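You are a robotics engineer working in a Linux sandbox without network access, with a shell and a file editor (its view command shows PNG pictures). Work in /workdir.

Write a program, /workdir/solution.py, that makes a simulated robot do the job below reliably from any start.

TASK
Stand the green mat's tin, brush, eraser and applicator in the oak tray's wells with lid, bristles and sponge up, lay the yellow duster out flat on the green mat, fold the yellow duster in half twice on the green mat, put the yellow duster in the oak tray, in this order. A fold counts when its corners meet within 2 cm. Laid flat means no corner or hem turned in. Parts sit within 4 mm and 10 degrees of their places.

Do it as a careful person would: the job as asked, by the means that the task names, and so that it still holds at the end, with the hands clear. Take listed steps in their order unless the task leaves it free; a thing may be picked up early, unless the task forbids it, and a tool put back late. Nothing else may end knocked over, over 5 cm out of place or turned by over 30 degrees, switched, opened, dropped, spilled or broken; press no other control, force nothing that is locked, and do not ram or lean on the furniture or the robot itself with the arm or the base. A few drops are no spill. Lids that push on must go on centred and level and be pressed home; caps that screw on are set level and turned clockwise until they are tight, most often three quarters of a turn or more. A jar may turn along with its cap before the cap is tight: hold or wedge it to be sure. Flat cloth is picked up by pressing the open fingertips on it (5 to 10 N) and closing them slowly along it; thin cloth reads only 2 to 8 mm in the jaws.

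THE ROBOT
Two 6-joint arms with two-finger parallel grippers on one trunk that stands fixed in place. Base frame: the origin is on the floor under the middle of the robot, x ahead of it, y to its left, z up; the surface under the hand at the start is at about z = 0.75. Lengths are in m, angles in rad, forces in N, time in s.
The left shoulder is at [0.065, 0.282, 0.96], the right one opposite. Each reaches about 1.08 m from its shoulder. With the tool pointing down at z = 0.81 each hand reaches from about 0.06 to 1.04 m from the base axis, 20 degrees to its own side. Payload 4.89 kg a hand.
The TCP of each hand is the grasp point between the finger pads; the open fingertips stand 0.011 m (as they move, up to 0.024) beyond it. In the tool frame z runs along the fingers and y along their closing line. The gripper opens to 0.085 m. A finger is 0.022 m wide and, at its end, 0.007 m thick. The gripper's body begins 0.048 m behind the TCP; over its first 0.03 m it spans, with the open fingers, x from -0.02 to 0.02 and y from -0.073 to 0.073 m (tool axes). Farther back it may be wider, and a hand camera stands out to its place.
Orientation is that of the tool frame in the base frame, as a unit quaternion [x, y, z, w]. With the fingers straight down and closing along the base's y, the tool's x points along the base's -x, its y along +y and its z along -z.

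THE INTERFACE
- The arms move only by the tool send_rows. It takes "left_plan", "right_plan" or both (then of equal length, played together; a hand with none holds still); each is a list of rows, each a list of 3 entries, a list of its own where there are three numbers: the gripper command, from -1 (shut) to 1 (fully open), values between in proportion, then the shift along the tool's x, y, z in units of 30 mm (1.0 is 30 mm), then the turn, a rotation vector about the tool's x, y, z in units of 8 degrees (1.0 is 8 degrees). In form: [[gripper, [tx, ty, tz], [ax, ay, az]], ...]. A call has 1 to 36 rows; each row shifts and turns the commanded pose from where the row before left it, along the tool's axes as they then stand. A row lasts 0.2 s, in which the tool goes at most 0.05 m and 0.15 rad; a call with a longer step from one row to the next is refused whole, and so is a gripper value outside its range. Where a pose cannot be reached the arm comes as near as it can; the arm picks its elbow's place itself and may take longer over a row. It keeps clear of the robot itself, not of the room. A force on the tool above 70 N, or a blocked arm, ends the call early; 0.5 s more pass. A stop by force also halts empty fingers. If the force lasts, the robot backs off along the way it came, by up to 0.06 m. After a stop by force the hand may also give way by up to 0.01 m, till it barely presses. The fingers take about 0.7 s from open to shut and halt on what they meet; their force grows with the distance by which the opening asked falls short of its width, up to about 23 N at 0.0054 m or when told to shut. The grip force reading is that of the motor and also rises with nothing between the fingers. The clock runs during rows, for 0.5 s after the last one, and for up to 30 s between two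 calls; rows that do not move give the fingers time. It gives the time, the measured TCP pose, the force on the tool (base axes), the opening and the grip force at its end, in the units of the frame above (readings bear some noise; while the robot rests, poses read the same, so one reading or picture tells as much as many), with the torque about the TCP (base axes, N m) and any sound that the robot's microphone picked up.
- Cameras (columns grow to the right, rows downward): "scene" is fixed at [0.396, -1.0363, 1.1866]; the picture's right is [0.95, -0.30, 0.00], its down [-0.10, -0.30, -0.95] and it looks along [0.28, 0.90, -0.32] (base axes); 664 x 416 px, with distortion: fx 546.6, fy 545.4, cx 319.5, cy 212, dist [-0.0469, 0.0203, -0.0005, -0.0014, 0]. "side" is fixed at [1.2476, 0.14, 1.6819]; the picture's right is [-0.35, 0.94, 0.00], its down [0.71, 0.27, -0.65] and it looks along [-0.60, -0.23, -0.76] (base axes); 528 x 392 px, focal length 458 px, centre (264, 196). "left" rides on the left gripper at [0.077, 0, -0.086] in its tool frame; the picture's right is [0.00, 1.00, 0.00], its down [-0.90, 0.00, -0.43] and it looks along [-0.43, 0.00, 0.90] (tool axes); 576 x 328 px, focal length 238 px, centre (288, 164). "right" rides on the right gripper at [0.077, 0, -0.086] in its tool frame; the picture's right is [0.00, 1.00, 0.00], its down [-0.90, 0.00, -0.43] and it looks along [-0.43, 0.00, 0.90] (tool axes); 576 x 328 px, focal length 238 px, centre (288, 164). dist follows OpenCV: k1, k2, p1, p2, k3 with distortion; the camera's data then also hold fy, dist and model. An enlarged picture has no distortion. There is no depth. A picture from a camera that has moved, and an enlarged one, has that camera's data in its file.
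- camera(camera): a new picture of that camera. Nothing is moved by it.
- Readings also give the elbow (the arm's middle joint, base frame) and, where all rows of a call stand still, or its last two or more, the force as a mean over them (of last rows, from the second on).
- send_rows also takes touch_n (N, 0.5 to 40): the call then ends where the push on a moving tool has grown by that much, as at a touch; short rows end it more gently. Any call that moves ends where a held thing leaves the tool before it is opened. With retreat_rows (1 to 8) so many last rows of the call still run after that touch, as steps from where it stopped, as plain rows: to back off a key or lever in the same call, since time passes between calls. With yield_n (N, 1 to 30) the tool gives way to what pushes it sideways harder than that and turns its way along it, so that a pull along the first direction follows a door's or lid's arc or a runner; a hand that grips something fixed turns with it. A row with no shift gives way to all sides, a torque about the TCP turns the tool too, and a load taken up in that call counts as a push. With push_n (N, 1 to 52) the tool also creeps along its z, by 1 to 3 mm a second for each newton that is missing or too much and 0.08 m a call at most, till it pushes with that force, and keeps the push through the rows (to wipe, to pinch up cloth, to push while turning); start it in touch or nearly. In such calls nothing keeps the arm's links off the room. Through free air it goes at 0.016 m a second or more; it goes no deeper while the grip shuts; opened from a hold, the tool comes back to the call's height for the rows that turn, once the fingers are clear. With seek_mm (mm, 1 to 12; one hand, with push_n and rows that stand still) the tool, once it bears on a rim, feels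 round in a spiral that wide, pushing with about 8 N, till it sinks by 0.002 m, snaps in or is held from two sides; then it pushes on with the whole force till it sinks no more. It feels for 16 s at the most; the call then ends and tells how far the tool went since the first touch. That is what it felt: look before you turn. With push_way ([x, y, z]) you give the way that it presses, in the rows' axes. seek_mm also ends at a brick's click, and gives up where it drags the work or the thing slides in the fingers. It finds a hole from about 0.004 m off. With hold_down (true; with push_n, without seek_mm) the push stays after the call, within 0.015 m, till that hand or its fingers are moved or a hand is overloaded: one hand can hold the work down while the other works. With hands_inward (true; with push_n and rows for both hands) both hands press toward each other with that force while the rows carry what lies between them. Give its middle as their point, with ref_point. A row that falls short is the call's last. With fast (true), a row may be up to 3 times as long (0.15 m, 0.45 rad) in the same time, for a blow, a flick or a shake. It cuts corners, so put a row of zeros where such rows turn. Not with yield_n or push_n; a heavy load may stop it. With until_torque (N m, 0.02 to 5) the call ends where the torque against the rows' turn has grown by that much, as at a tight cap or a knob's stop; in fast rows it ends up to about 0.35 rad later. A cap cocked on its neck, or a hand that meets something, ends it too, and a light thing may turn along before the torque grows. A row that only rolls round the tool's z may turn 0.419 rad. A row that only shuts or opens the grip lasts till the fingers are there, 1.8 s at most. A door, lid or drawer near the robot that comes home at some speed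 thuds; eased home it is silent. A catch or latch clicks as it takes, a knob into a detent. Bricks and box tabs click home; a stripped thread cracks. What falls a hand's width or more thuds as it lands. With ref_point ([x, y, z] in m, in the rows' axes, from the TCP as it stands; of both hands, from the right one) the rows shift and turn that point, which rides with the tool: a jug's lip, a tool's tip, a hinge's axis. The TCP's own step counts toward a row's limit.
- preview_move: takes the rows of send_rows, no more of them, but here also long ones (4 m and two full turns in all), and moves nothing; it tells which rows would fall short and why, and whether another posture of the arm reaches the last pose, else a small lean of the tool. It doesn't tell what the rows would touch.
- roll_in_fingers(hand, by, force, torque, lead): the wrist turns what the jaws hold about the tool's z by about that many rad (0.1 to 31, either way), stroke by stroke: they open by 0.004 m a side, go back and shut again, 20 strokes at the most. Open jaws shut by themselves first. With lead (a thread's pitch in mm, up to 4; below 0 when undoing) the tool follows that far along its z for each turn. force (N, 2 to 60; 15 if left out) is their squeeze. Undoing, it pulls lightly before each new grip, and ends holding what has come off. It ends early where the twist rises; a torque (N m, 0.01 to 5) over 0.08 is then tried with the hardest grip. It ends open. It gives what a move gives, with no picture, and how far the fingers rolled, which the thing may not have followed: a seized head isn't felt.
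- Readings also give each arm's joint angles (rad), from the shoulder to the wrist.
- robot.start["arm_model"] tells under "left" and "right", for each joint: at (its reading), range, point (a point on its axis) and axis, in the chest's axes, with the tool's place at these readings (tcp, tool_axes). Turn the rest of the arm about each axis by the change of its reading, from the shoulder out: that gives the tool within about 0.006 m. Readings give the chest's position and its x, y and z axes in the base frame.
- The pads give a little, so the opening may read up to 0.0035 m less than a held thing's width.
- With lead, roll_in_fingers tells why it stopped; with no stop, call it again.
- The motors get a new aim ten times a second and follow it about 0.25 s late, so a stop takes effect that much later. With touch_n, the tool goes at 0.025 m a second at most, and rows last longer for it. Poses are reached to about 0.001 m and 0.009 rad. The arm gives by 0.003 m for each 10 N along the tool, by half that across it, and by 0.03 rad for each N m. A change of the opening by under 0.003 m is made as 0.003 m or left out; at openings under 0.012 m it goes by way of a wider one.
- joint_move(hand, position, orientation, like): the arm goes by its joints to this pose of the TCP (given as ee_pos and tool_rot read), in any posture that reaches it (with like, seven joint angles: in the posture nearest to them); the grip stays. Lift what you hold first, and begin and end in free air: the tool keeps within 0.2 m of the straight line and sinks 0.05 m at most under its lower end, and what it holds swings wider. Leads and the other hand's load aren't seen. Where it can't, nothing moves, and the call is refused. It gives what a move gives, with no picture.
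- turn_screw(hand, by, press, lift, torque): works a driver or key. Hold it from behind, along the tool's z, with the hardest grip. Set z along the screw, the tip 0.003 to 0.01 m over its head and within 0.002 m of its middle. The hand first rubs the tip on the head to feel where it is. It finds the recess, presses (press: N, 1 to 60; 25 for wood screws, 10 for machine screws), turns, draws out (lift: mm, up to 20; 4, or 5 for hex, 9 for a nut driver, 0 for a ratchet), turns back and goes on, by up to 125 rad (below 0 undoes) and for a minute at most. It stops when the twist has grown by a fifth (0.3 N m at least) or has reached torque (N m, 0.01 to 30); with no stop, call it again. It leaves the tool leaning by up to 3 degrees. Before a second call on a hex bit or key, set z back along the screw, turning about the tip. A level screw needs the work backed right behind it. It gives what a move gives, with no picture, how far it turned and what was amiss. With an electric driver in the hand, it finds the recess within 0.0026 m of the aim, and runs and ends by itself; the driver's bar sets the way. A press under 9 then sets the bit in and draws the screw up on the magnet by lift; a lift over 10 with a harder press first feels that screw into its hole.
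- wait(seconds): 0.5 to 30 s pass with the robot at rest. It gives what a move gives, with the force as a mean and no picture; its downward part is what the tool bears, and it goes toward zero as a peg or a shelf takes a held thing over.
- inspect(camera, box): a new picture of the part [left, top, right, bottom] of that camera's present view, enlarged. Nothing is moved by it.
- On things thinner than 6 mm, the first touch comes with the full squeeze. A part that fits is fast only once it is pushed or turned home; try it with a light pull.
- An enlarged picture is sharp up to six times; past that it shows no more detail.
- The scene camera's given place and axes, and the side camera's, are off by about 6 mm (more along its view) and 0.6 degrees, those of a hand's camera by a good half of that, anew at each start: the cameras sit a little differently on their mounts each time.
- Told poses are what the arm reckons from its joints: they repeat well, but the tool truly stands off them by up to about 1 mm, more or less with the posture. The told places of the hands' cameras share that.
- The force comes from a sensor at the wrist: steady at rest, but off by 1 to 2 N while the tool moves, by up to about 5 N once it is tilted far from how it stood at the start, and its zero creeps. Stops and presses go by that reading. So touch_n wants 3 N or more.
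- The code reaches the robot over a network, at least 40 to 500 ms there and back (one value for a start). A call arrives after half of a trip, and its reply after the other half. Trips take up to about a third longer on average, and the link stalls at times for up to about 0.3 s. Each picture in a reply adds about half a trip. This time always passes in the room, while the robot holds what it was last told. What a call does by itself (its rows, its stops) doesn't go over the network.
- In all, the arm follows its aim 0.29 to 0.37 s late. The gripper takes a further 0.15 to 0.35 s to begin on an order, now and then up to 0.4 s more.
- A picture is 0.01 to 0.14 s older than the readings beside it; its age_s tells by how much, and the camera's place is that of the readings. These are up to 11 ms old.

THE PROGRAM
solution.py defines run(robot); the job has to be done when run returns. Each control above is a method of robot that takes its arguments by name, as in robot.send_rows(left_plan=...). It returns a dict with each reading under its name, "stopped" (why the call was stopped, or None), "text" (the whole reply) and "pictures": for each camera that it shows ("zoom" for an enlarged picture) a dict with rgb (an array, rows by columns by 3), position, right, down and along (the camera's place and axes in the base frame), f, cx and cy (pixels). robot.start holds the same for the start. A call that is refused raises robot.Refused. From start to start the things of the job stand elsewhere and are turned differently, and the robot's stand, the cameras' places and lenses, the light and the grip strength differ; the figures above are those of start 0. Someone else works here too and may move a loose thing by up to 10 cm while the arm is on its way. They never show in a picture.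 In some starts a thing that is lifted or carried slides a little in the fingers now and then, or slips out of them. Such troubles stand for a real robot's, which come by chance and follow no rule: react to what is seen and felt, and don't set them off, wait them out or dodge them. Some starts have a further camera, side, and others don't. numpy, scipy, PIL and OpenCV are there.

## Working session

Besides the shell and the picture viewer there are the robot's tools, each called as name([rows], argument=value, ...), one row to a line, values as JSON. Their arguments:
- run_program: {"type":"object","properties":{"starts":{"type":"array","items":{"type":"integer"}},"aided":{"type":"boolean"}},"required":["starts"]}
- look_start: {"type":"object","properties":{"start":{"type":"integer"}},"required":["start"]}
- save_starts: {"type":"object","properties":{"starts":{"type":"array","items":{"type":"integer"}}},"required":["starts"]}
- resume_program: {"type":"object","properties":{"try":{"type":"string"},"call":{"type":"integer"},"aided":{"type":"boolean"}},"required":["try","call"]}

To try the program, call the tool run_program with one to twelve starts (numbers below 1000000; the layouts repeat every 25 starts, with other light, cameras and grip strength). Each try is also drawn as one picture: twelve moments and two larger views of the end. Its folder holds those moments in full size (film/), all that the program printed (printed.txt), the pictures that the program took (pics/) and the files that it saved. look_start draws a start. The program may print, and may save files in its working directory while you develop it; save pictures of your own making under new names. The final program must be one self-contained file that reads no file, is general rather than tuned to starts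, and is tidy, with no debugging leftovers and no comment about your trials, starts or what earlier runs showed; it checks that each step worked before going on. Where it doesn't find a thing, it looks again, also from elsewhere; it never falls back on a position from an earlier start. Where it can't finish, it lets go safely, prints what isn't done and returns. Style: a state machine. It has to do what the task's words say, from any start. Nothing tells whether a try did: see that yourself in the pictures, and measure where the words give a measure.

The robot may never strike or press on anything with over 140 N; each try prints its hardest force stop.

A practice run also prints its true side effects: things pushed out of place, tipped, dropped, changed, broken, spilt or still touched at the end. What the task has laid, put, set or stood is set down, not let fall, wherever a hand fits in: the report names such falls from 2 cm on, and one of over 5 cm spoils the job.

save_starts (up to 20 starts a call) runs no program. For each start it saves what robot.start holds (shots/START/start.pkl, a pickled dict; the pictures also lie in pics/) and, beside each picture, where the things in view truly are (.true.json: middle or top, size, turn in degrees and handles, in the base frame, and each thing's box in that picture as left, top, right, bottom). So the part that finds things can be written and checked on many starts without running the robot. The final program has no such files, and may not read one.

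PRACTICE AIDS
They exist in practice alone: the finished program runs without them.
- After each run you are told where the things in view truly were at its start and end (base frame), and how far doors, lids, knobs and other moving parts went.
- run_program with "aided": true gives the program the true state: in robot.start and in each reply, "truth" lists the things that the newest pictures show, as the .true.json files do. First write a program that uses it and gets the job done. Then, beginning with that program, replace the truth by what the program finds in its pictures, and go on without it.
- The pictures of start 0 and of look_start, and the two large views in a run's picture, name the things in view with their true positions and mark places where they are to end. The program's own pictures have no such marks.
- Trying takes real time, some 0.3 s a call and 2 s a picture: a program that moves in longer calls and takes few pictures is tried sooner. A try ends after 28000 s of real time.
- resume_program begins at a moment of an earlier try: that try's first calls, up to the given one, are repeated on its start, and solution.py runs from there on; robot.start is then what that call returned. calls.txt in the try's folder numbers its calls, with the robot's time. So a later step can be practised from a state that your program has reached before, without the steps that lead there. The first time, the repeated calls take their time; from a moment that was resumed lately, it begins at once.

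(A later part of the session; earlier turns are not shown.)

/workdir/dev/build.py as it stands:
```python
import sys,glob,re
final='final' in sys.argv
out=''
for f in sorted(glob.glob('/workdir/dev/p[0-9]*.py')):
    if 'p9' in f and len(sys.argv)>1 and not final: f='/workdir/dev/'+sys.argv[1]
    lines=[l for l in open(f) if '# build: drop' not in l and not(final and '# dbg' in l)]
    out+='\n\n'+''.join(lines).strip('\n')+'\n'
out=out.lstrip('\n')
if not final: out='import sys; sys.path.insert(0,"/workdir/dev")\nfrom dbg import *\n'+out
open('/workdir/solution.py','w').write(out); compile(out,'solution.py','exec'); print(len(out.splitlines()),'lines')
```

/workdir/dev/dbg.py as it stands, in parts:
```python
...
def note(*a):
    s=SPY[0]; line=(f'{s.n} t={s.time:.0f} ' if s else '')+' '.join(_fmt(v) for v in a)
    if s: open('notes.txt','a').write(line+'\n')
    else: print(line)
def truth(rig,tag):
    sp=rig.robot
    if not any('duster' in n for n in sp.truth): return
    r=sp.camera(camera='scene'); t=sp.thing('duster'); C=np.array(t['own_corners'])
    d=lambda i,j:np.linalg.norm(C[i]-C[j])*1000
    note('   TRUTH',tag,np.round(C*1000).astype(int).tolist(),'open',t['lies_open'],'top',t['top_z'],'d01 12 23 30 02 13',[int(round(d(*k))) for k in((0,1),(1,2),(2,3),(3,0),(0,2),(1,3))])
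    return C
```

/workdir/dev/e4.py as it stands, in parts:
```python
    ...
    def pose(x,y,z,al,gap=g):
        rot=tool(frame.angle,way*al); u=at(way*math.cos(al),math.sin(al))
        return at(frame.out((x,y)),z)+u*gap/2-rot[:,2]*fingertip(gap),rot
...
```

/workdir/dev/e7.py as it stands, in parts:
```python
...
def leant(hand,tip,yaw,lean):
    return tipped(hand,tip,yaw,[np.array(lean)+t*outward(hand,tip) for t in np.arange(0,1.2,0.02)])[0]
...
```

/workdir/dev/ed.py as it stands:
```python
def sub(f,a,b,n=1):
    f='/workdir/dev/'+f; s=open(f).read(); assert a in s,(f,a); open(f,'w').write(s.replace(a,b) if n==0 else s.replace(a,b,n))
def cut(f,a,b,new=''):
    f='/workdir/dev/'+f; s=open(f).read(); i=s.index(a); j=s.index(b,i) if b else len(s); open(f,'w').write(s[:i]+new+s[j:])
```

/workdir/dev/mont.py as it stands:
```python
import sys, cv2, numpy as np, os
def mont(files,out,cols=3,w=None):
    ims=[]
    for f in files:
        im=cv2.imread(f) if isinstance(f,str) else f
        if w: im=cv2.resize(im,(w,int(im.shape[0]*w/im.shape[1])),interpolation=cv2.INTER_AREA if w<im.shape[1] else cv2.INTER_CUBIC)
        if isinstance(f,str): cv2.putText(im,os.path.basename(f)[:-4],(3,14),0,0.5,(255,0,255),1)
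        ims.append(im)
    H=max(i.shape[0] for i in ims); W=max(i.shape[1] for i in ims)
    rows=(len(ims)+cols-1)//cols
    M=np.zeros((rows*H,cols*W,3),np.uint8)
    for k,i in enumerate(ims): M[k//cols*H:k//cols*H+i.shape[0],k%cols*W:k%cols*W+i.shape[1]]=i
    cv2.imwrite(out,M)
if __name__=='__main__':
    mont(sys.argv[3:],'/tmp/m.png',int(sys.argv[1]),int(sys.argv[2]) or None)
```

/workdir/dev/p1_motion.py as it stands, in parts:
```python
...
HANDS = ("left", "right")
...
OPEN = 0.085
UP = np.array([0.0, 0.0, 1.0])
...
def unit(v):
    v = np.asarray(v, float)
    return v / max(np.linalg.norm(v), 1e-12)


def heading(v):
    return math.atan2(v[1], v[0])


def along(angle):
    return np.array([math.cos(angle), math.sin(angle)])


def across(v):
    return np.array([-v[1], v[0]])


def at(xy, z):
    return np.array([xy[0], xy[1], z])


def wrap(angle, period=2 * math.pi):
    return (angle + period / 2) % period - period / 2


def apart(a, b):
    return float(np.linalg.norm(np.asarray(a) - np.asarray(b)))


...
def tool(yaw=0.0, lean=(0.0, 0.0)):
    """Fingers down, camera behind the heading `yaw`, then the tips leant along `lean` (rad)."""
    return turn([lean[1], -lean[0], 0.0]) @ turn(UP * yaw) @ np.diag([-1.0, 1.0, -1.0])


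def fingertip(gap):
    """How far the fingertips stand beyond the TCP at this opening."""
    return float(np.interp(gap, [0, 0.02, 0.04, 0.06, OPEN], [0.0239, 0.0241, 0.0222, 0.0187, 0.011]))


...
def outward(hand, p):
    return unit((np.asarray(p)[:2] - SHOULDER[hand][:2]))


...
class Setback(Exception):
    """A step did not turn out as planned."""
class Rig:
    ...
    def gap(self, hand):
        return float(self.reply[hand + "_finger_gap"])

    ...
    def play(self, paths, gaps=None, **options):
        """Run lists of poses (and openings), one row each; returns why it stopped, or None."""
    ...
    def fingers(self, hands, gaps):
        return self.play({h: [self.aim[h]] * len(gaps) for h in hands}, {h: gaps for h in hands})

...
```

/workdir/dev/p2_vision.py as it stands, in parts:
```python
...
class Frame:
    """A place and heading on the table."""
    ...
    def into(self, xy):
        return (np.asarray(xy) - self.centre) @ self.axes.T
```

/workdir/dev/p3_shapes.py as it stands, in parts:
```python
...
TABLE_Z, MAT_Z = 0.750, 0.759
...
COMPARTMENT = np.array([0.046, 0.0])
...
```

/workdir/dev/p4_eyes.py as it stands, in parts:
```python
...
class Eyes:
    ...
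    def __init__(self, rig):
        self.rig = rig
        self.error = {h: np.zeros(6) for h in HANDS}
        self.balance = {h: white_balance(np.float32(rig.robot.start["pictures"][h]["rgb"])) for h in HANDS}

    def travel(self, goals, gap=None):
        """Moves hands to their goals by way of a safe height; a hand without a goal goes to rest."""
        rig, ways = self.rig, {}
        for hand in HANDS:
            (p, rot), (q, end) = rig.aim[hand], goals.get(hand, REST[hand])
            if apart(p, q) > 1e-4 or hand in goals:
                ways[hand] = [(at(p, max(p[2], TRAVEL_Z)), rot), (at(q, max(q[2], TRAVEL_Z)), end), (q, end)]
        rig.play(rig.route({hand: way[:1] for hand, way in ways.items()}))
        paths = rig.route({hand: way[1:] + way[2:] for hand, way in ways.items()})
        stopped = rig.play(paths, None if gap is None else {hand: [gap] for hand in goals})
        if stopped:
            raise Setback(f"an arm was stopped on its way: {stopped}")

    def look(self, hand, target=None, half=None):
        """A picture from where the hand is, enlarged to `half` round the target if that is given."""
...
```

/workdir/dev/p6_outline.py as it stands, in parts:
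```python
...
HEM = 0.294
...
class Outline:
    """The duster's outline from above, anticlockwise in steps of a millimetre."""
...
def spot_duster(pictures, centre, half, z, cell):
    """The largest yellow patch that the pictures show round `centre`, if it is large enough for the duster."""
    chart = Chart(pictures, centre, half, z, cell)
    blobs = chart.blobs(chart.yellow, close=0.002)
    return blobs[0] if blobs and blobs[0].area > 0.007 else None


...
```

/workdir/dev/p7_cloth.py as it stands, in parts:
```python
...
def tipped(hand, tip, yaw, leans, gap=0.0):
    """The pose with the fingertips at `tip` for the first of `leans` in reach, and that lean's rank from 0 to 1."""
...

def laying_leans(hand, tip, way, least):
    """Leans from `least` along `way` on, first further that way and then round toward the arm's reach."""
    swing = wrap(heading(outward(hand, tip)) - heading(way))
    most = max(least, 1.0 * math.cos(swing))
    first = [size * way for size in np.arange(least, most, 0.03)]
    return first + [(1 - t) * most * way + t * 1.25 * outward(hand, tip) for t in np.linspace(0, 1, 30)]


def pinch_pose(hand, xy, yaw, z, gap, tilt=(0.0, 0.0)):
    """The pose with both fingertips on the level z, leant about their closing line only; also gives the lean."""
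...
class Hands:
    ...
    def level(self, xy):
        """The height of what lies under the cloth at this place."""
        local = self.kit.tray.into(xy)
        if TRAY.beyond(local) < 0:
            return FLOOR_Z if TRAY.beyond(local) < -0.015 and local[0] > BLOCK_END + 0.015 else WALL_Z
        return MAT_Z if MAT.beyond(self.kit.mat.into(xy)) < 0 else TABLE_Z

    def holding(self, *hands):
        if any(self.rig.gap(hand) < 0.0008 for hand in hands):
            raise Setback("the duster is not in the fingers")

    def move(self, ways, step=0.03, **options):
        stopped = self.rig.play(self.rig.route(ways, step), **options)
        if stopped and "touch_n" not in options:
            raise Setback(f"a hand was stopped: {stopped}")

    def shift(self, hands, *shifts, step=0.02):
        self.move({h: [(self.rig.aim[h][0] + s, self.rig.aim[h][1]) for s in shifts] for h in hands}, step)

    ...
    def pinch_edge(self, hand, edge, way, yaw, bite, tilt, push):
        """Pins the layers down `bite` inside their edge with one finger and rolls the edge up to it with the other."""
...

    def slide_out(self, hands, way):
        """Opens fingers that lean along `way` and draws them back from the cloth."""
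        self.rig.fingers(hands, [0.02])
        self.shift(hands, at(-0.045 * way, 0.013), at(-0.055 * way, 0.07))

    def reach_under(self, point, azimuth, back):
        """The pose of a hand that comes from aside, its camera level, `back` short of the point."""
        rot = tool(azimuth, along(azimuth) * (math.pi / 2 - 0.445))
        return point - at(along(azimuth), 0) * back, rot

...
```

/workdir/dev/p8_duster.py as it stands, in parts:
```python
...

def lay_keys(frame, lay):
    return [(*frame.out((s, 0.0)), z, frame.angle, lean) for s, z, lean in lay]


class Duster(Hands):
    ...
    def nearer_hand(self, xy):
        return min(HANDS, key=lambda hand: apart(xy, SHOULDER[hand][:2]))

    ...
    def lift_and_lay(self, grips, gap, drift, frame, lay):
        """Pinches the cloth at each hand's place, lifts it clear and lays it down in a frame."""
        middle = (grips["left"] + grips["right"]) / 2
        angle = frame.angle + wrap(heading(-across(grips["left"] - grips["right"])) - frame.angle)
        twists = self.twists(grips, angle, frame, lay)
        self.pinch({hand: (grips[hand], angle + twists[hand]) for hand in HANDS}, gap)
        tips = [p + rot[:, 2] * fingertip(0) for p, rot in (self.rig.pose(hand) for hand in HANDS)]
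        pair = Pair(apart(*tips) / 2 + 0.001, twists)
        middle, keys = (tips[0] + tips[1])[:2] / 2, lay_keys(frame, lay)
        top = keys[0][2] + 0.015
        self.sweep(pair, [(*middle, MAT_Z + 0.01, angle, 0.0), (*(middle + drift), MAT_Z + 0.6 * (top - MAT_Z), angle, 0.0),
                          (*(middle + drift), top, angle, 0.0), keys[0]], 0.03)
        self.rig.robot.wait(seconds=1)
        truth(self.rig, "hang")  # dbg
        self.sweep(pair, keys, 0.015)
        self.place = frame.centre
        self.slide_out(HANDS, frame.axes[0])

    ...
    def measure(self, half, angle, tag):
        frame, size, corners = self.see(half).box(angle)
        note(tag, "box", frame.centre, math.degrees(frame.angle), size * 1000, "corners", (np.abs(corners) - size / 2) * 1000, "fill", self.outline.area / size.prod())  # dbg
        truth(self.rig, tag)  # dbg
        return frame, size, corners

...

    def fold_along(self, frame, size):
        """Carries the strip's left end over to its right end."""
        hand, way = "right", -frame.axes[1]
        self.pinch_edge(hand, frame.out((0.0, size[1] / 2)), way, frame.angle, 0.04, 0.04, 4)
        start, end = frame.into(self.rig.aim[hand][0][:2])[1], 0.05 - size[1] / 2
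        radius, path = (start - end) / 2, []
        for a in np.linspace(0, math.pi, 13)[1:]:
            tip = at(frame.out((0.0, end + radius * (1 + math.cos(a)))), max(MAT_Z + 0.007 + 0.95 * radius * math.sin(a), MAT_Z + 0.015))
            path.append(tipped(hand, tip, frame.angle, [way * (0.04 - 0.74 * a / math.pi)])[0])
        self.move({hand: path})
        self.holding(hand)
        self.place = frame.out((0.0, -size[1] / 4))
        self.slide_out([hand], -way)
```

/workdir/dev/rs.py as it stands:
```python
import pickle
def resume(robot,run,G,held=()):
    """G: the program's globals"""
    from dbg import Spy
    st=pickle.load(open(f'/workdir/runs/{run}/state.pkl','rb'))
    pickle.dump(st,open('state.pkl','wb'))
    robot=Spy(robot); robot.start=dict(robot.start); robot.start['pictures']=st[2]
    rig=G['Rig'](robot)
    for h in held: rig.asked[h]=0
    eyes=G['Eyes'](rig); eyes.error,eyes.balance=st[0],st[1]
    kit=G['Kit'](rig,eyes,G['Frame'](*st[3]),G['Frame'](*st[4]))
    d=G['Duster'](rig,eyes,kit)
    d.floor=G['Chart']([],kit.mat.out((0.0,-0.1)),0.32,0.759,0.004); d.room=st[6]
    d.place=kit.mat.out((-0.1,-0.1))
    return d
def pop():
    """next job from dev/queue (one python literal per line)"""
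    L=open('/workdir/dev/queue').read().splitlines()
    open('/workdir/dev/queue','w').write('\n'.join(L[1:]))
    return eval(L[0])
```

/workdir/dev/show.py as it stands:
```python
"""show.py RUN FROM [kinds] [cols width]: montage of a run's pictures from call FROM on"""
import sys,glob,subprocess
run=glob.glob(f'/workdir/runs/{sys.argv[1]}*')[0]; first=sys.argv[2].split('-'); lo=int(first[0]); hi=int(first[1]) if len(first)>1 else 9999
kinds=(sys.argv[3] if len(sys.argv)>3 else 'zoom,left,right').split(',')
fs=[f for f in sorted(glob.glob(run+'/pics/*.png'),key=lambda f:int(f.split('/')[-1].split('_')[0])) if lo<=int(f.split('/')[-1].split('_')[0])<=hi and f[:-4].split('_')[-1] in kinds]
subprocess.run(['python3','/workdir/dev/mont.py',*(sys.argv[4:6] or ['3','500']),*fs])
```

View /tmp/m.png

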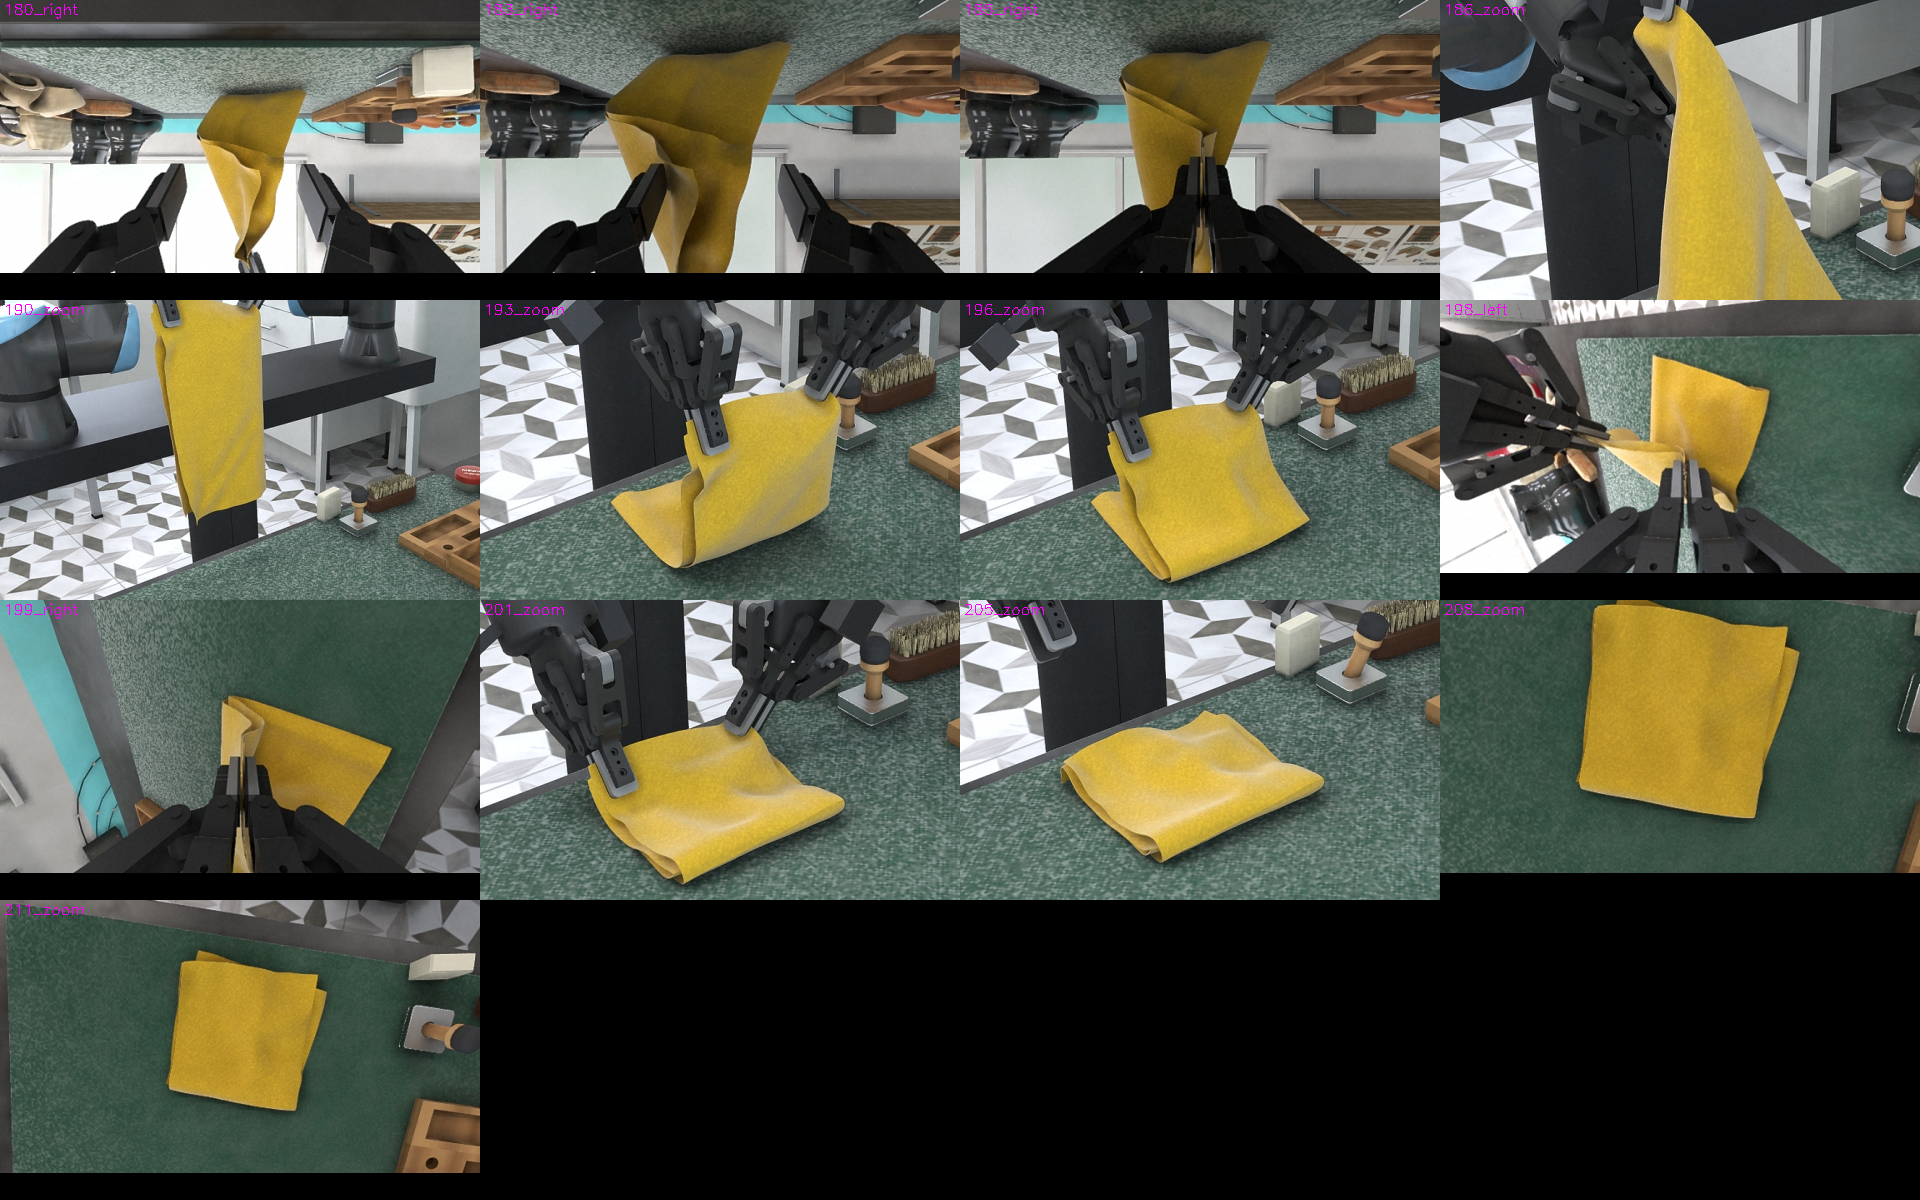

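```bash
cd /workdir/dev
grep -o "^[0-9]* send_rows\|left_ee_pos=[^]]*\]" ../runs/051_start20/log.txt | paste -sd' ' | fold -w 200; cat offc.py off.py; ls ../runs/052_start20/pics | tail -12
```

```text
1 send_rows left_ee_pos=[0.6237, -0.4454, 0.9416] left_ee_pos=[0.624, -0.445, 0.9415] 3 send_rows left_ee_pos=[0.6254, -0.2558, 0.7913] 4 send_rows left_ee_pos=[0.6253, -0.2558, 0.7912] 5 send_rows le
ft_ee_pos=[0.6253, -0.2558, 0.7912] 7 send_rows left_ee_pos=[0.6251, -0.256, 0.7913] 8 send_rows left_ee_pos=[0.6354, -0.2901, 0.8596] 12 send_rows left_ee_pos=[0.6456, -0.3329, 0.9208] 16 send_rows l
eft_ee_pos=[0.6436, -0.3443, 0.9409] 20 send_rows left_ee_pos=[0.6425, -0.3444, 0.9438] 24 send_rows left_ee_pos=[0.642, -0.3436, 0.9506] 28 send_rows left_ee_pos=[0.6412, -0.3431, 0.9576]
from off import *
from p8_duster import *
import pickle,subprocess
def state(run): return pickle.load(open(f'/workdir/runs/{run}/state.pkl','rb'))
def picat(run,call,hand=None,st=None):
    L=[l.split() for l in open(f'/workdir/runs/{run}/log.txt') if l.split()[1] in('camera','inspect')]
    fs=sorted([f for f in glob.glob(f'/workdir/runs/{run}/pics/*.png') if '/000_' not in f],key=lambda f:int(f.split('/')[-1].split('_')[0]))[-len(L):]
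    k=max(i for i,l in enumerate(L) if int(l[0])<=call and 'scene' not in l[3])
    h='left' if 'left' in L[k][3] else 'right'; s=state(st or run)
    return Picture(data(fs[k]),s[0][h],s[1][h])
def draw(o,marks=(),txt=''):
    ch=o.blob.chart; im=np.ascontiguousarray(np.clip(ch.rgb,0,255).astype(np.uint8))
    ix=lambda p:tuple(int(round(v)) for v in ((np.array(p)-ch.origin)/ch.cell)[::-1])
    for p in o.line[::2]: im[ix(p)[::-1]]=(255,0,0)
    for p,t in marks: cv2.circle(im,ix(p),3,(0,255,255),1); cv2.putText(im,t,ix(p),0,0.4,(255,255,255))
    cv2.putText(im,txt,(3,15),0,0.5,(255,0,255),1)
    return im
import json,cv2,numpy as np,glob,sys,time
np.set_printoptions(suppress=True,linewidth=170)
def data(f):
    c=json.load(open(f[:-4]+'.json')); c['rgb']=cv2.imread(f)[:,:,::-1].copy(); return c
def pics(run,pat='*'): return sorted(f for f in glob.glob(f'/workdir/runs/{run}/pics/{pat}.png'))
def show(ims,cols=3,w=520):
    out=[]
    for im in ims:
        im=np.clip(im,0,255).astype(np.uint8)
        if im.ndim==2: im=np.dstack([im]*3)
        out.append(cv2.resize(im,(w,int(w*im.shape[0]/im.shape[1])),interpolation=cv2.INTER_AREA))
    H=max(i.shape[0] for i in out); out=[np.vstack([i,np.zeros((H-i.shape[0],w,3),np.uint8)]) for i in out]
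    while len(out)%cols: out.append(out[0]*0)
    cv2.imwrite('/tmp/m.png',np.vstack([np.hstack(out[k:k+cols]) for k in range(0,len(out),cols)])[:,:,::-1])
def truth(s):
    T={}
    for f in glob.glob(f'/workdir/shots/{s%25}/pics/*.true.json'):
        for t in json.load(open(f))['things']:
            if 'centre' in t: T[t['name']]=t
            elif t['name']=='oak tray' and 'top' in t: T['m']=np.array(t['top'][:2])-[.108,.215]
    return T
KEYS=dict(tin='red dubbin tin',brush='goat-hair buffing brush',eraser='suede eraser',applicator='sponge-tipped applicator')
201_zoom.json
201_zoom.png
202_scene.json
202_scene.png
205_zoom.json
205_zoom.png
208_zoom.json
208_zoom.png
211_zoom.json
211_zoom.png
212_scene.json
212_scene.png
```

```bash
cd /workdir/dev; cp -r /workdir/dev /workdir/dev_bak_ctx5 2>/dev/null; python3 - <<'EOF'
from ed import *
sub('p4_eyes.py','''        self.error = {h: np.zeros(6) for h in HANDS}
''','''        self.error = {h: np.zeros(6) for h in HANDS}
        self.busy = set()           # hands that hold something and stay where they are
''')
sub('p4_eyes.py','''a hand without a goal goes to rest."""''','''an idle hand without a goal goes to rest."""''')
sub('p4_eyes.py','''            if apart(p, q) > 1e-4 or hand in goals:''','''            if hand in goals or (hand not in self.busy and apart(p, q) > 1e-4):''')
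sub('p7_cloth.py','''def laying_leans(''','''def leant(hand, tip, yaw, lean):
    """As `tipped`, for one lean, to which as much of an outward lean is added as it takes to reach."""
    return tipped(hand, tip, yaw, [lean + t * outward(hand, tip) for t in np.arange(0.0, 1.3, 0.02)])


def laying_leans(''')
sub('p7_cloth.py','''    def move(self, ways''','''    def tips(self, hand):
        p, rot = self.rig.pose(hand)
        return p + rot[:, 2] * fingertip(0.0)

    def move(self, ways''')
cut('p7_cloth.py','    def slide_out(','    def reach_under','''    def slide_out(self, ways):
        """Opens fingers that lean along each hand's way and draws them back from the cloth."""
        aim = self.rig.aim
        self.rig.fingers(ways, [0.02])
        self.move({h: [(aim[h][0] + at(-back * way, rise), aim[h][1]) for back, rise in ((0.04, 0.016), (0.045, 0.07))]
                   for h, way in ways.items()}, 0.02)

''')
sub('p7_cloth.py','''    def reach_under(self, point, azimuth, back):
        """The pose of a hand that comes from aside, its camera level, `back` short of the point."""
        rot = tool(azimuth, along(azimuth) * (math.pi / 2 - 0.445))''','''    def reach_under(self, point, azimuth, back, dip=0.445):
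        """The pose of a hand that comes from aside, its camera below it, `back` short of the point."""
        rot = tool(azimuth, along(azimuth) * (math.pi / 2 - dip))''')
s=open('p8_duster.py').read()
s=s[:s.index('    def fold_along(')]+'''    def take_double_corner(self, angle):
        """Lifts the first fold's held end until the two corners beside it hang free, and clamps these."""
        rig, held = self.rig, Frame(self.tips("left")[:2], angle)
        lift = [leant("left", at(held.out((x, y)), MAT_Z + z), angle, -lean * held.axes[1])[0] for x, y, z, lean in FLAG_LIFT]
        corner = at(held.out(np.add(FLAG_LIFT[-1][:2], (-0.030, 0.005))), MAT_Z + FLAG_LIFT[-1][2] - 0.128)
        clamp = corner + at(0.006 * held.axes[0], 0.018)
        self.eyes.travel({"right": self.reach_under(clamp, angle, 0.08, 0.5)}, OPEN)
        self.move({"left": lift + lift[-1:] * 3}, 0.015)
        note("flag", self.tips("left"), corner); self.eyes.look("right"); truth(rig, "flag")  # dbg
        self.move({"right": [self.reach_under(clamp, angle, 0.0, 0.5)] * 2}, 0.02)
        rig.fingers(["right"], [0.0])
        note("clamp", self.tips("right"), rig.gap("right")); self.eyes.look("right"); truth(rig, "clamp")  # dbg
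        self.holding(*HANDS)

    def end_poses(self, end, length, forward, height, lean):
        """Both hands' poses with the strip's held end `forward` of the frame `end`, which is `length` wide."""
        right = at(end.out((forward + 0.026, 0.009 - length / 2)), MAT_Z + height)
        left = at(end.out((forward + 0.012, min(0.130 - length / 2, length / 2 - 0.015))), MAT_Z + height)
        return {"left": leant("left", left, end.angle, -0.7 * end.axes[1]),
                "right": leant("right", right, end.angle + math.pi / 2 - SKEW, lean * along(end.angle - SKEW))}

    def carry_end(self, end, length, keys):
        poses = [self.end_poses(end, length, *key) for key in keys]
        self.move({hand: [pose[hand][0] for pose in poses] for hand in HANDS}, 0.015)
        self.holding(*HANDS)

    def resting_end(self, end):
        """The frame and the length of the strip's end that lies on the mat, near the frame `end`."""
        z = MAT_Z + 0.003
        blob = spot_duster([self.eyes.look("left", at(end.centre, z), 0.11)], end.centre, 0.16, z, 0.001)
        corners = [corner.point for corner in Outline(blob).corners(0.02, 2.2).values()] if blob else [end.centre]
        expected = end.out([(0.0, -HEM / 4), (0.0, HEM / 4)])
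        right, left = (min(corners, key=lambda corner: apart(corner, place)) for place in expected)
        note("resting", right, left, end.into(right) * 1000, end.into(left) * 1000, apart(right, left))  # dbg
        if max(apart(right, expected[0]), apart(left, expected[1])) > 0.045 or abs(apart(right, left) - HEM / 2) > 0.02:
            raise Setback("the strip's end did not come to lie straight")
        return Frame((right + left) / 2, heading(-across(left - right))), apart(right, left)

    def fold_along(self, end):
        """Lifts the strip by one end, lays down half of it and brings the held end back onto the other."""
        self.carry_end(end, HEM / 2, END_LAY[:2])
        self.rig.robot.wait(seconds=1)
        truth(self.rig, "hang")  # dbg
        self.carry_end(end, HEM / 2, END_LAY[2:])
        end, length = self.resting_end(end)
        truth(self.rig, "hover")  # dbg
        self.carry_end(end, length, END_RETURN)
        note("down", self.tips("left"), self.tips("right")); truth(self.rig, "down")  # dbg
        self.slide_out({"left": -end.axes[1], "right": along(end.angle - SKEW)})
        self.place = end.out((HEM / 4, 0.0))
        return end.angle

    def pat(self, corner, inward):
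        """Presses a curl out of a corner with the shut fingers, which come down slanting outward."""
        hand, low = self.nearer_hand(corner), corner + 0.018 * inward
        yaw = heading(outward(hand, low)) + wrap(heading(inward) - heading(outward(hand, low)), math.pi)
        z = self.level(low) + 0.002
        self.eyes.travel({hand: pinch_pose(hand, low + 0.0175 * inward, yaw, z + 0.025, 0.0)[0]}, 0.0)
        self.move({hand: [pinch_pose(hand, low, yaw, z, 0.0)[0]]}, 0.006)
        self.rig.play({hand: [self.rig.aim[hand]] * 4}, push_n=4)
        self.shift([hand], 0.04 * UP)

    def tray_poses(self, hand, skew):
        """The poses in which a hand, leant by `skew` along the held fold, draws the stack over the tray's wall."""
        box = Frame(self.kit.tray.out(COMPARTMENT), self.kit.tray.angle + math.pi / 2)
        return [leant(hand, at(box.out((s, 0.0)), z), box.angle + math.pi / 2 * self.twist[hand],
                      -lean * box.axes[0] - skew * box.axes[1]) for s, z, lean in TRAY_LAY]

    def put_away(self, stack, size):
        """Pinches the stack by the middle of its second fold, lifts it and draws it into the tray."""
        rig, hand = self.rig, "right"
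        self.twist = {"left": -1, "right": -1}
        self.pinch_edge(hand, stack.out((size[0] / 2, 0.0)), -stack.axes[0], stack.angle - math.pi / 2, 0.025, 0.04, 4)
        truth(rig, "pinched"); self.eyes.look(hand)  # dbg
        poses = [pose for pose, _ in self.tray_poses(hand, 0.0)]
        p, rot = rig.aim[hand]
        self.move({hand: [(p + at(-0.03 * stack.axes[0], 0.08), rot), (p + at(-0.05 * stack.axes[0], 0.17), rot), poses[0]]}, 0.02)
        rig.robot.wait(seconds=1)
        truth(rig, "hanging"); self.eyes.look(hand)  # dbg
        self.holding(hand)
        self.move({hand: poses[1:]}, 0.012)
        truth(rig, "in"); self.eyes.look(hand)  # dbg
        rig.fingers([hand], [0.02])
        way = self.kit.tray.axes[1]
        self.shift([hand], at(0.015 * way, 0.03), at(0.02 * way, 0.08))
        self.place = self.kit.tray.out(COMPARTMENT)
'''
s=s.replace('''

def lay_keys(''','''
# The first fold's held end as it is lifted: how far forward, to the left, up and leant.
FLAG_LIFT = ((0.01, -0.03, 0.08, 0.5), (0.02, -0.07, 0.14, 0.35), (0.02, -0.08, 0.16, 0.25))
# The strip's held end: how far ahead of the end that rests, how high, and how far the right hand leans.
END_LAY = ((-0.02, 0.32, 0.4), (-0.065, 0.32, 0.4), (-0.065, 0.275, 0.4), (-0.004, 0.25, 0.4),
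           (0.136, 0.125, 0.4), (0.096, 0.108, 0.5), (0.056, 0.082, 0.6))
END_RETURN = ((0.02, 0.045, 0.7), (0.0, 0.018, 0.7))
SKEW = 0.3                  # of the right hand's clamp from the strip's length
# The stack's held fold: how far past the compartment's middle, how high and how far leant.
TRAY_LAY = ((-0.14, 0.93, 0.0), (-0.135, 0.90, 0.0), (-0.05, 0.875, 0.2), (0.02, 0.825, 0.4), (0.04, 0.797, 0.5), (0.052, 0.779, 0.5))


def lay_keys(''')
s=s.replace("self.slide_out(HANDS, frame.axes[0])","self.slide_out({hand: frame.axes[0] for hand in HANDS})")
open('p8_duster.py','w').write(s)
EOF
cat > e8.py <<'EOF'
from rs import resume,pop
def run(robot):
    d=resume(robot,'038_start20',globals(),held=['left']); rig=d.rig; mat=d.kit.mat
    d.eyes.busy={'left'}
    d.take_double_corner(mat.angle)
    d.eyes.busy=set()
    angle=d.fold_along(Frame(mat.out((-0.18,-0.13)),mat.angle))
    frame,size,corners=d.measure(0.11,angle,'stack')
    c=frame.out(corners[0]); d.pat(c,unit(frame.centre-c))
    frame,size,corners=d.measure(0.11,angle,'patted')
    d.put_away(frame,size)
    frame,size,corners=d.measure(0.11,angle,'tray')
EOF
python3 build.py e8.py
```

```text
1429 lines
```

resume_program(try="051_start20", call=142, aided=true)

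```text
start 20: the program ran to its end; ended at 401 s after 56 calls; force stops 0; side effects: none; picture: runs/053_start20/film.png
truly, at the start (base frame, m): red dubbin tin middle [0.654, 0.109, 0.773], turned -142.0 degrees; goat-hair buffing brush middle [0.611, -0.043, 0.779], turned -93.0 degrees; sponge-tipped applicator middle [0.642, -0.142, 0.794], turned -90.0 degrees; suede eraser middle [0.589, -0.167, 0.781], turned -71.0 degrees; yellow duster middle [0.697, 0.272, 0.767], its own corners [[0.594, 0.292, 0.767], [0.609, 0.218, 0.76], [0.791, 0.275, 0.751], [0.755, 0.376, 0.759]], 28% lying open; green mat top [0.8, -0.36, 0.759], turned 180.0 degrees; oak tray top [0.908, -0.025, 0.765], turned 180.0 degrees; green mat middle [0.8, -0.24, 0.754], turned -90.0 degrees; steel applicator holder middle [0.642, -0.142, 0.766], turned -90.0 degrees; canvas white lid middle [0.9, 0.26, 0.764], turned -105.0 degrees; canvas white tin middle [0.9, 0.26, 0.758], turned -105.0 degrees; oak valet tray middle [0.862, -0.025, 0.774], turned -90.0 degrees; black polish dauber middle [0.912, 0.38, 0.764], turned 10.0 degrees; black polish lid middle [0.91, 0.16, 0.764], turned -80.0 degrees; black polish tin middle [0.91, 0.16, 0.758], turned -80.0 degrees; white-bristled dauber middle [0.913, 0.44, 0.764], turned 5.0 degrees
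truly, at the end (base frame, m): red dubbin tin middle [0.654, 0.109, 0.773], turned -142.0 degrees; goat-hair buffing brush middle [0.611, -0.043, 0.779], turned -93.0 degrees; sponge-tipped applicator middle [0.642, -0.142, 0.794], turned -90.0 degrees; suede eraser middle [0.584, -0.152, 0.781], turned -81.0 degrees; yellow duster middle [0.887, -0.064, 0.78], its own corners [[0.841, -0.166, 0.768], [0.844, -0.169, 0.759], [0.945, -0.105, 0.766], [0.932, -0.104, 0.783]], 26% lying open; green mat top [0.8, -0.36, 0.759], turned 180.0 degrees; oak tray top [0.908, -0.025, 0.765], turned 180.0 degrees; oak valet tray middle [0.862, -0.025, 0.774], turned -90.0 degrees; green mat middle [0.8, -0.24, 0.754], turned -90.0 degrees; steel applicator holder middle [0.642, -0.142, 0.766], turned -90.0 degrees; black polish lid middle [0.91, 0.16, 0.764], turned -80.0 degrees; brown polish lid middle [1.0, 0.22, 0.764], turned -60.0 degrees
truly, parts that move: brown carton right bottom flap turns from 90 (shut) to 0 (open) degrees: -0 at the start, -0 to -0 on the way, -0 at the end; brown carton back bottom flap turns from 90 (shut) to 0 (open) degrees: 0 at the start, 0 to 0 on the way, 0 at the end; brown carton right wall turns from 90 (shut) to 0 (open) degrees: 2 at the start, 2 to 2 on the way, 2 at the end
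```

```bash
cd /workdir/dev; cat ../runs/053_start20/notes.txt; python3 show.py 053 176 zoom,right,left 4 480
```

```text
3 t=317 flag [0.6456 -0.3516 0.9202] [0.6146 -0.346 0.791]
5 t=317    TRUTH flag [[620 -326 792] [880 -392 766] [888 -390 766] [613 -355 796]] open 0.3 top 0.931 d01 12 23 30 02 13 [270 8 279 30 277 271]
7 t=322 clamp [0.643 -0.3464 0.7972] 0.002
9 t=322    TRUTH clamp [[608 -346 793] [878 -393 766] [886 -390 766] [614 -347 796]] open 0.28 top 0.931 d01 12 23 30 02 13 [275 9 277 7 283 270]
12 t=330    TRUTH hang [[563 -440 1104] [591 -431 823] [606 -432 820] [565 -439 1102]] open 0.08 top 1.109 d01 12 23 30 02 13 [283 15 285 3 287 280]
14 t=336 resting [0.6307 -0.428] [0.6407 -0.2936] [15.35 -62.74] [24.48 71.64] 0.1347
15 t=336    TRUTH hover [[679 -440 863] [630 -428 760] [650 -436 760] [682 -438 861]] open 0.25 top 0.868 d01 12 23 30 02 13 [115 22 106 4 107 114]
16 t=339 down [0.6523 -0.3095 0.7779] [0.6579 -0.4215 0.7769]
17 t=339    TRUTH down [[636 -429 798] [622 -424 761] [648 -437 761] [639 -427 797]] open 0.25 top 0.803 d01 12 23 30 02 13 [40 29 38 4 40 40]
22 t=349 stack box [0.7024 -0.3664] -5.057 [150.9 148.2] corners [[-0.982 -10.08] [-6.397 -0.4924] [-3.777 1.733] [3.187 -7.831]] fill 0.9936
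23 t=349    TRUTH stack [[624 -424 764] [623 -426 759] [650 -437 760] [634 -431 772]] open 0.25 top 0.78 d01 12 23 30 02 13 [5 29 21 15 29 18]
31 t=362 patted box [0.7002 -0.3698] -4.137 [150.5 150.0] corners [[-1.845 -8.421] [-8.09 -0.952] [-2.557 -0.3162] [2.192 -4.506]] fill 0.9937
32 t=362    TRUTH patted [[623 -431 761] [622 -432 759] [650 -436 760] [629 -435 761]] open 0.26 top 0.777 d01 12 23 30 02 13 [2 28 21 7 27 8]
38 t=375 edge right 0.002 [0.7505 -0.3733 0.7888]
39 t=375    TRUTH pinched [[622 -430 761] [622 -432 759] [649 -436 759] [637 -429 765]] open 0.22 top 0.795 d01 12 23 30 02 13 [3 27 15 16 28 16]
43 t=383    TRUTH hanging [[800 -255 760] [808 -261 759] [923 -157 781] [897 -208 793]] open 0.13 top 0.937 d01 12 23 30 02 13 [10 157 58 113 159 109]
46 t=389    TRUTH in [[840 -165 769] [844 -169 760] [945 -105 766] [932 -103 784]] open 0.25 top 0.812 d01 12 23 30 02 13 [11 120 22 112 121 113]
55 t=401 tray box [0.8908 -0.06401] -9.606 [122.0 185.3] corners [[5.227 10.57] [-20.9 -22.94] [7.825 4.043] [-16.64 -8.386]] fill 1.071
56 t=401    TRUTH tray [[841 -166 768] [844 -169 759] [945 -105 766] [932 -104 783]] open 0.26 top 0.81 d01 12 23 30 02 13 [10 120 21 111 121 112]
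```

View /tmp/m.png

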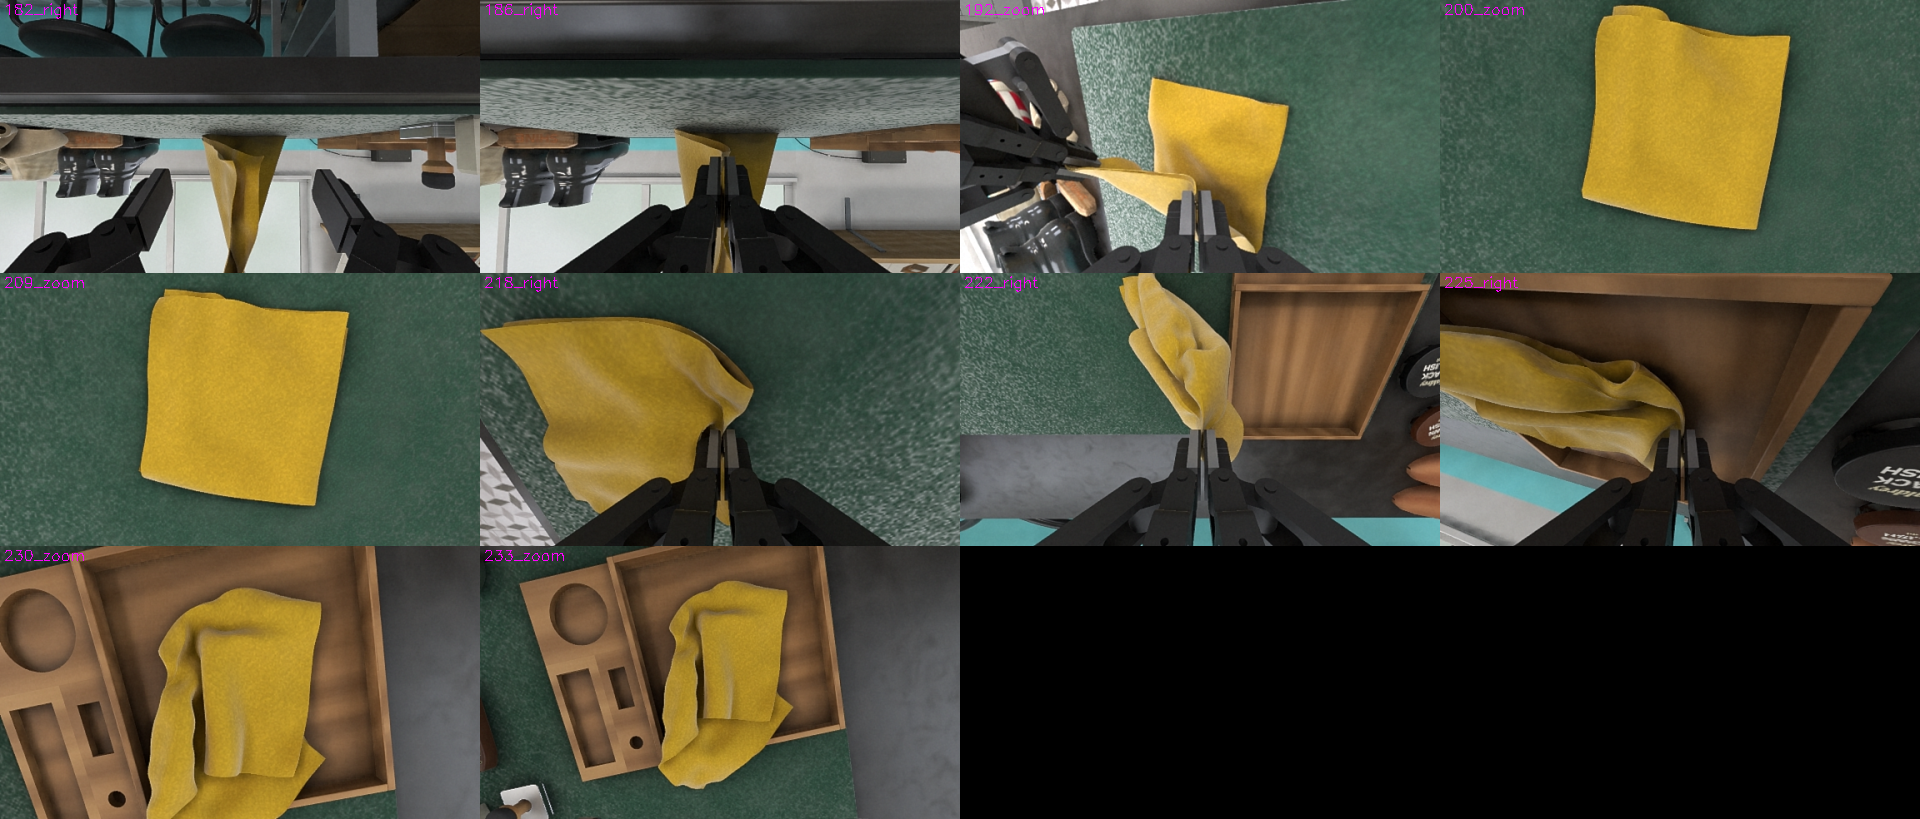

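```bash
cd /workdir/dev
cat ../runs/043*/notes.txt | cut -c1-200; ls ../runs/043*/pics | grep png | tail -14 | paste -sd' '; python3 show.py 043 192 zoom,right,left,scene 4 480
```

```text
3 t=278 strip box [0.6765 -0.346] -0.3424 [148.1 297.1] corners [[2.159 -4.794] [-8.214 1.404] [-10.41 2.533] [1.909 -5.401]] fill 0.996
4 t=278    TRUTH strip [[741 -201 782] [744 -492 761] [744 -497 760] [739 -211 769]] open 0.51 top 0.782 d01 12 23 30 02 13 [292 5 286 17 297 281]
11 t=291 strip box [0.6763 -0.3458] -0.05599 [148.1 298.1] corners [[2.298 -5.017] [-9.004 1.947] [-5.145 4.357] [0.784 -5.593]] fill 0.9983
12 t=291    TRUTH strip [[745 -196 773] [744 -492 761] [744 -497 760] [744 -205 768]] open 0.51 top 0.773 d01 12 23 30 02 13 [296 5 292 10 301 287]
18 t=303 gap 0.0015
20 t=305    TRUTH apex [[740 -349 852] [744 -492 761] [744 -498 760] [738 -212 770]] open 0.42 top 0.866 d01 12 23 30 02 13 [170 6 286 160 175 280]
23 t=307    TRUTH down [[690 -466 761] [744 -492 761] [744 -498 760] [760 -273 764]] open 0.35 top 0.795 d01 12 23 30 02 13 [60 6 226 205 63 220]
29 t=315 stack box [0.6778 -0.3931] 3.509 [142.9 196.1] corners [[12.84 -6.216] [-14.12 9.047] [30.14 36.91] [-7.38 -25.66]] fill 1.085
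30 t=315    TRUTH stack [[690 -465 761] [744 -492 761] [744 -498 760] [759 -273 764]] open 0.35 top 0.793 d01 12 23 30 02 13 [60 6 226 204 63 220]
44 t=337 smoothed box [0.6813 -0.4153] -7.772 [141.9 182.3] corners [[-0.02114 -5.637] [-8.162 -8.416] [15.07 9.196] [5.625 -46.89]] fill 1.057
45 t=337    TRUTH smoothed [[693 -516 759] [734 -507 760] [745 -498 760] [767 -335 764]] open 0.32 top 0.793 d01 12 23 30 02 13 [42 14 165 196 55 175]
51 t=348 gap 0.0024
51 t=348 keys [[-0.2178 -0.3227 0.789 0] [-0.1089 -0.2827 0.809 0] [0 -0.16 0.819 0] [0 0 0.819 0.3] [0 0.045 0.8 0.4] [0 0.055 0.777 0.4]]
53 t=353    TRUTH drag [[863 -357 760] [895 -343 760] [910 -336 760] [970 -181 778]] open 0.29 top 0.831 d01 12 23 30 02 13 [35 17 167 207 51 179]
56 t=358    TRUTH in [[963 -146 786] [988 -122 790] [994 -121 766] [975 15 765]] open 0.28 top 0.807 d01 12 23 30 02 13 [35 25 137 163 45 140]
68 t=373 tray box [0.9196 -0.04534] 3.07 [142.1 183.2] corners [[4.005 -8.456] [-0.002791 -11.84] [5.842 -11.11] [5.833 -44.88]] fill 1.026
69 t=373    TRUTH tray [[962 -146 787] [989 -122 790] [994 -121 766] [988 20 765]] open 0.3 top 0.808 d01 12 23 30 02 13 [36 25 141 169 46 144]
184_right.png 189_zoom.png 190_scene.png 202_zoom.png 205_zoom.png 206_scene.png 214_scene.png 215_right.png 217_scene.png 218_right.png 223_zoom.png 226_zoom.png 229_zoom.png 230_scene.png
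```

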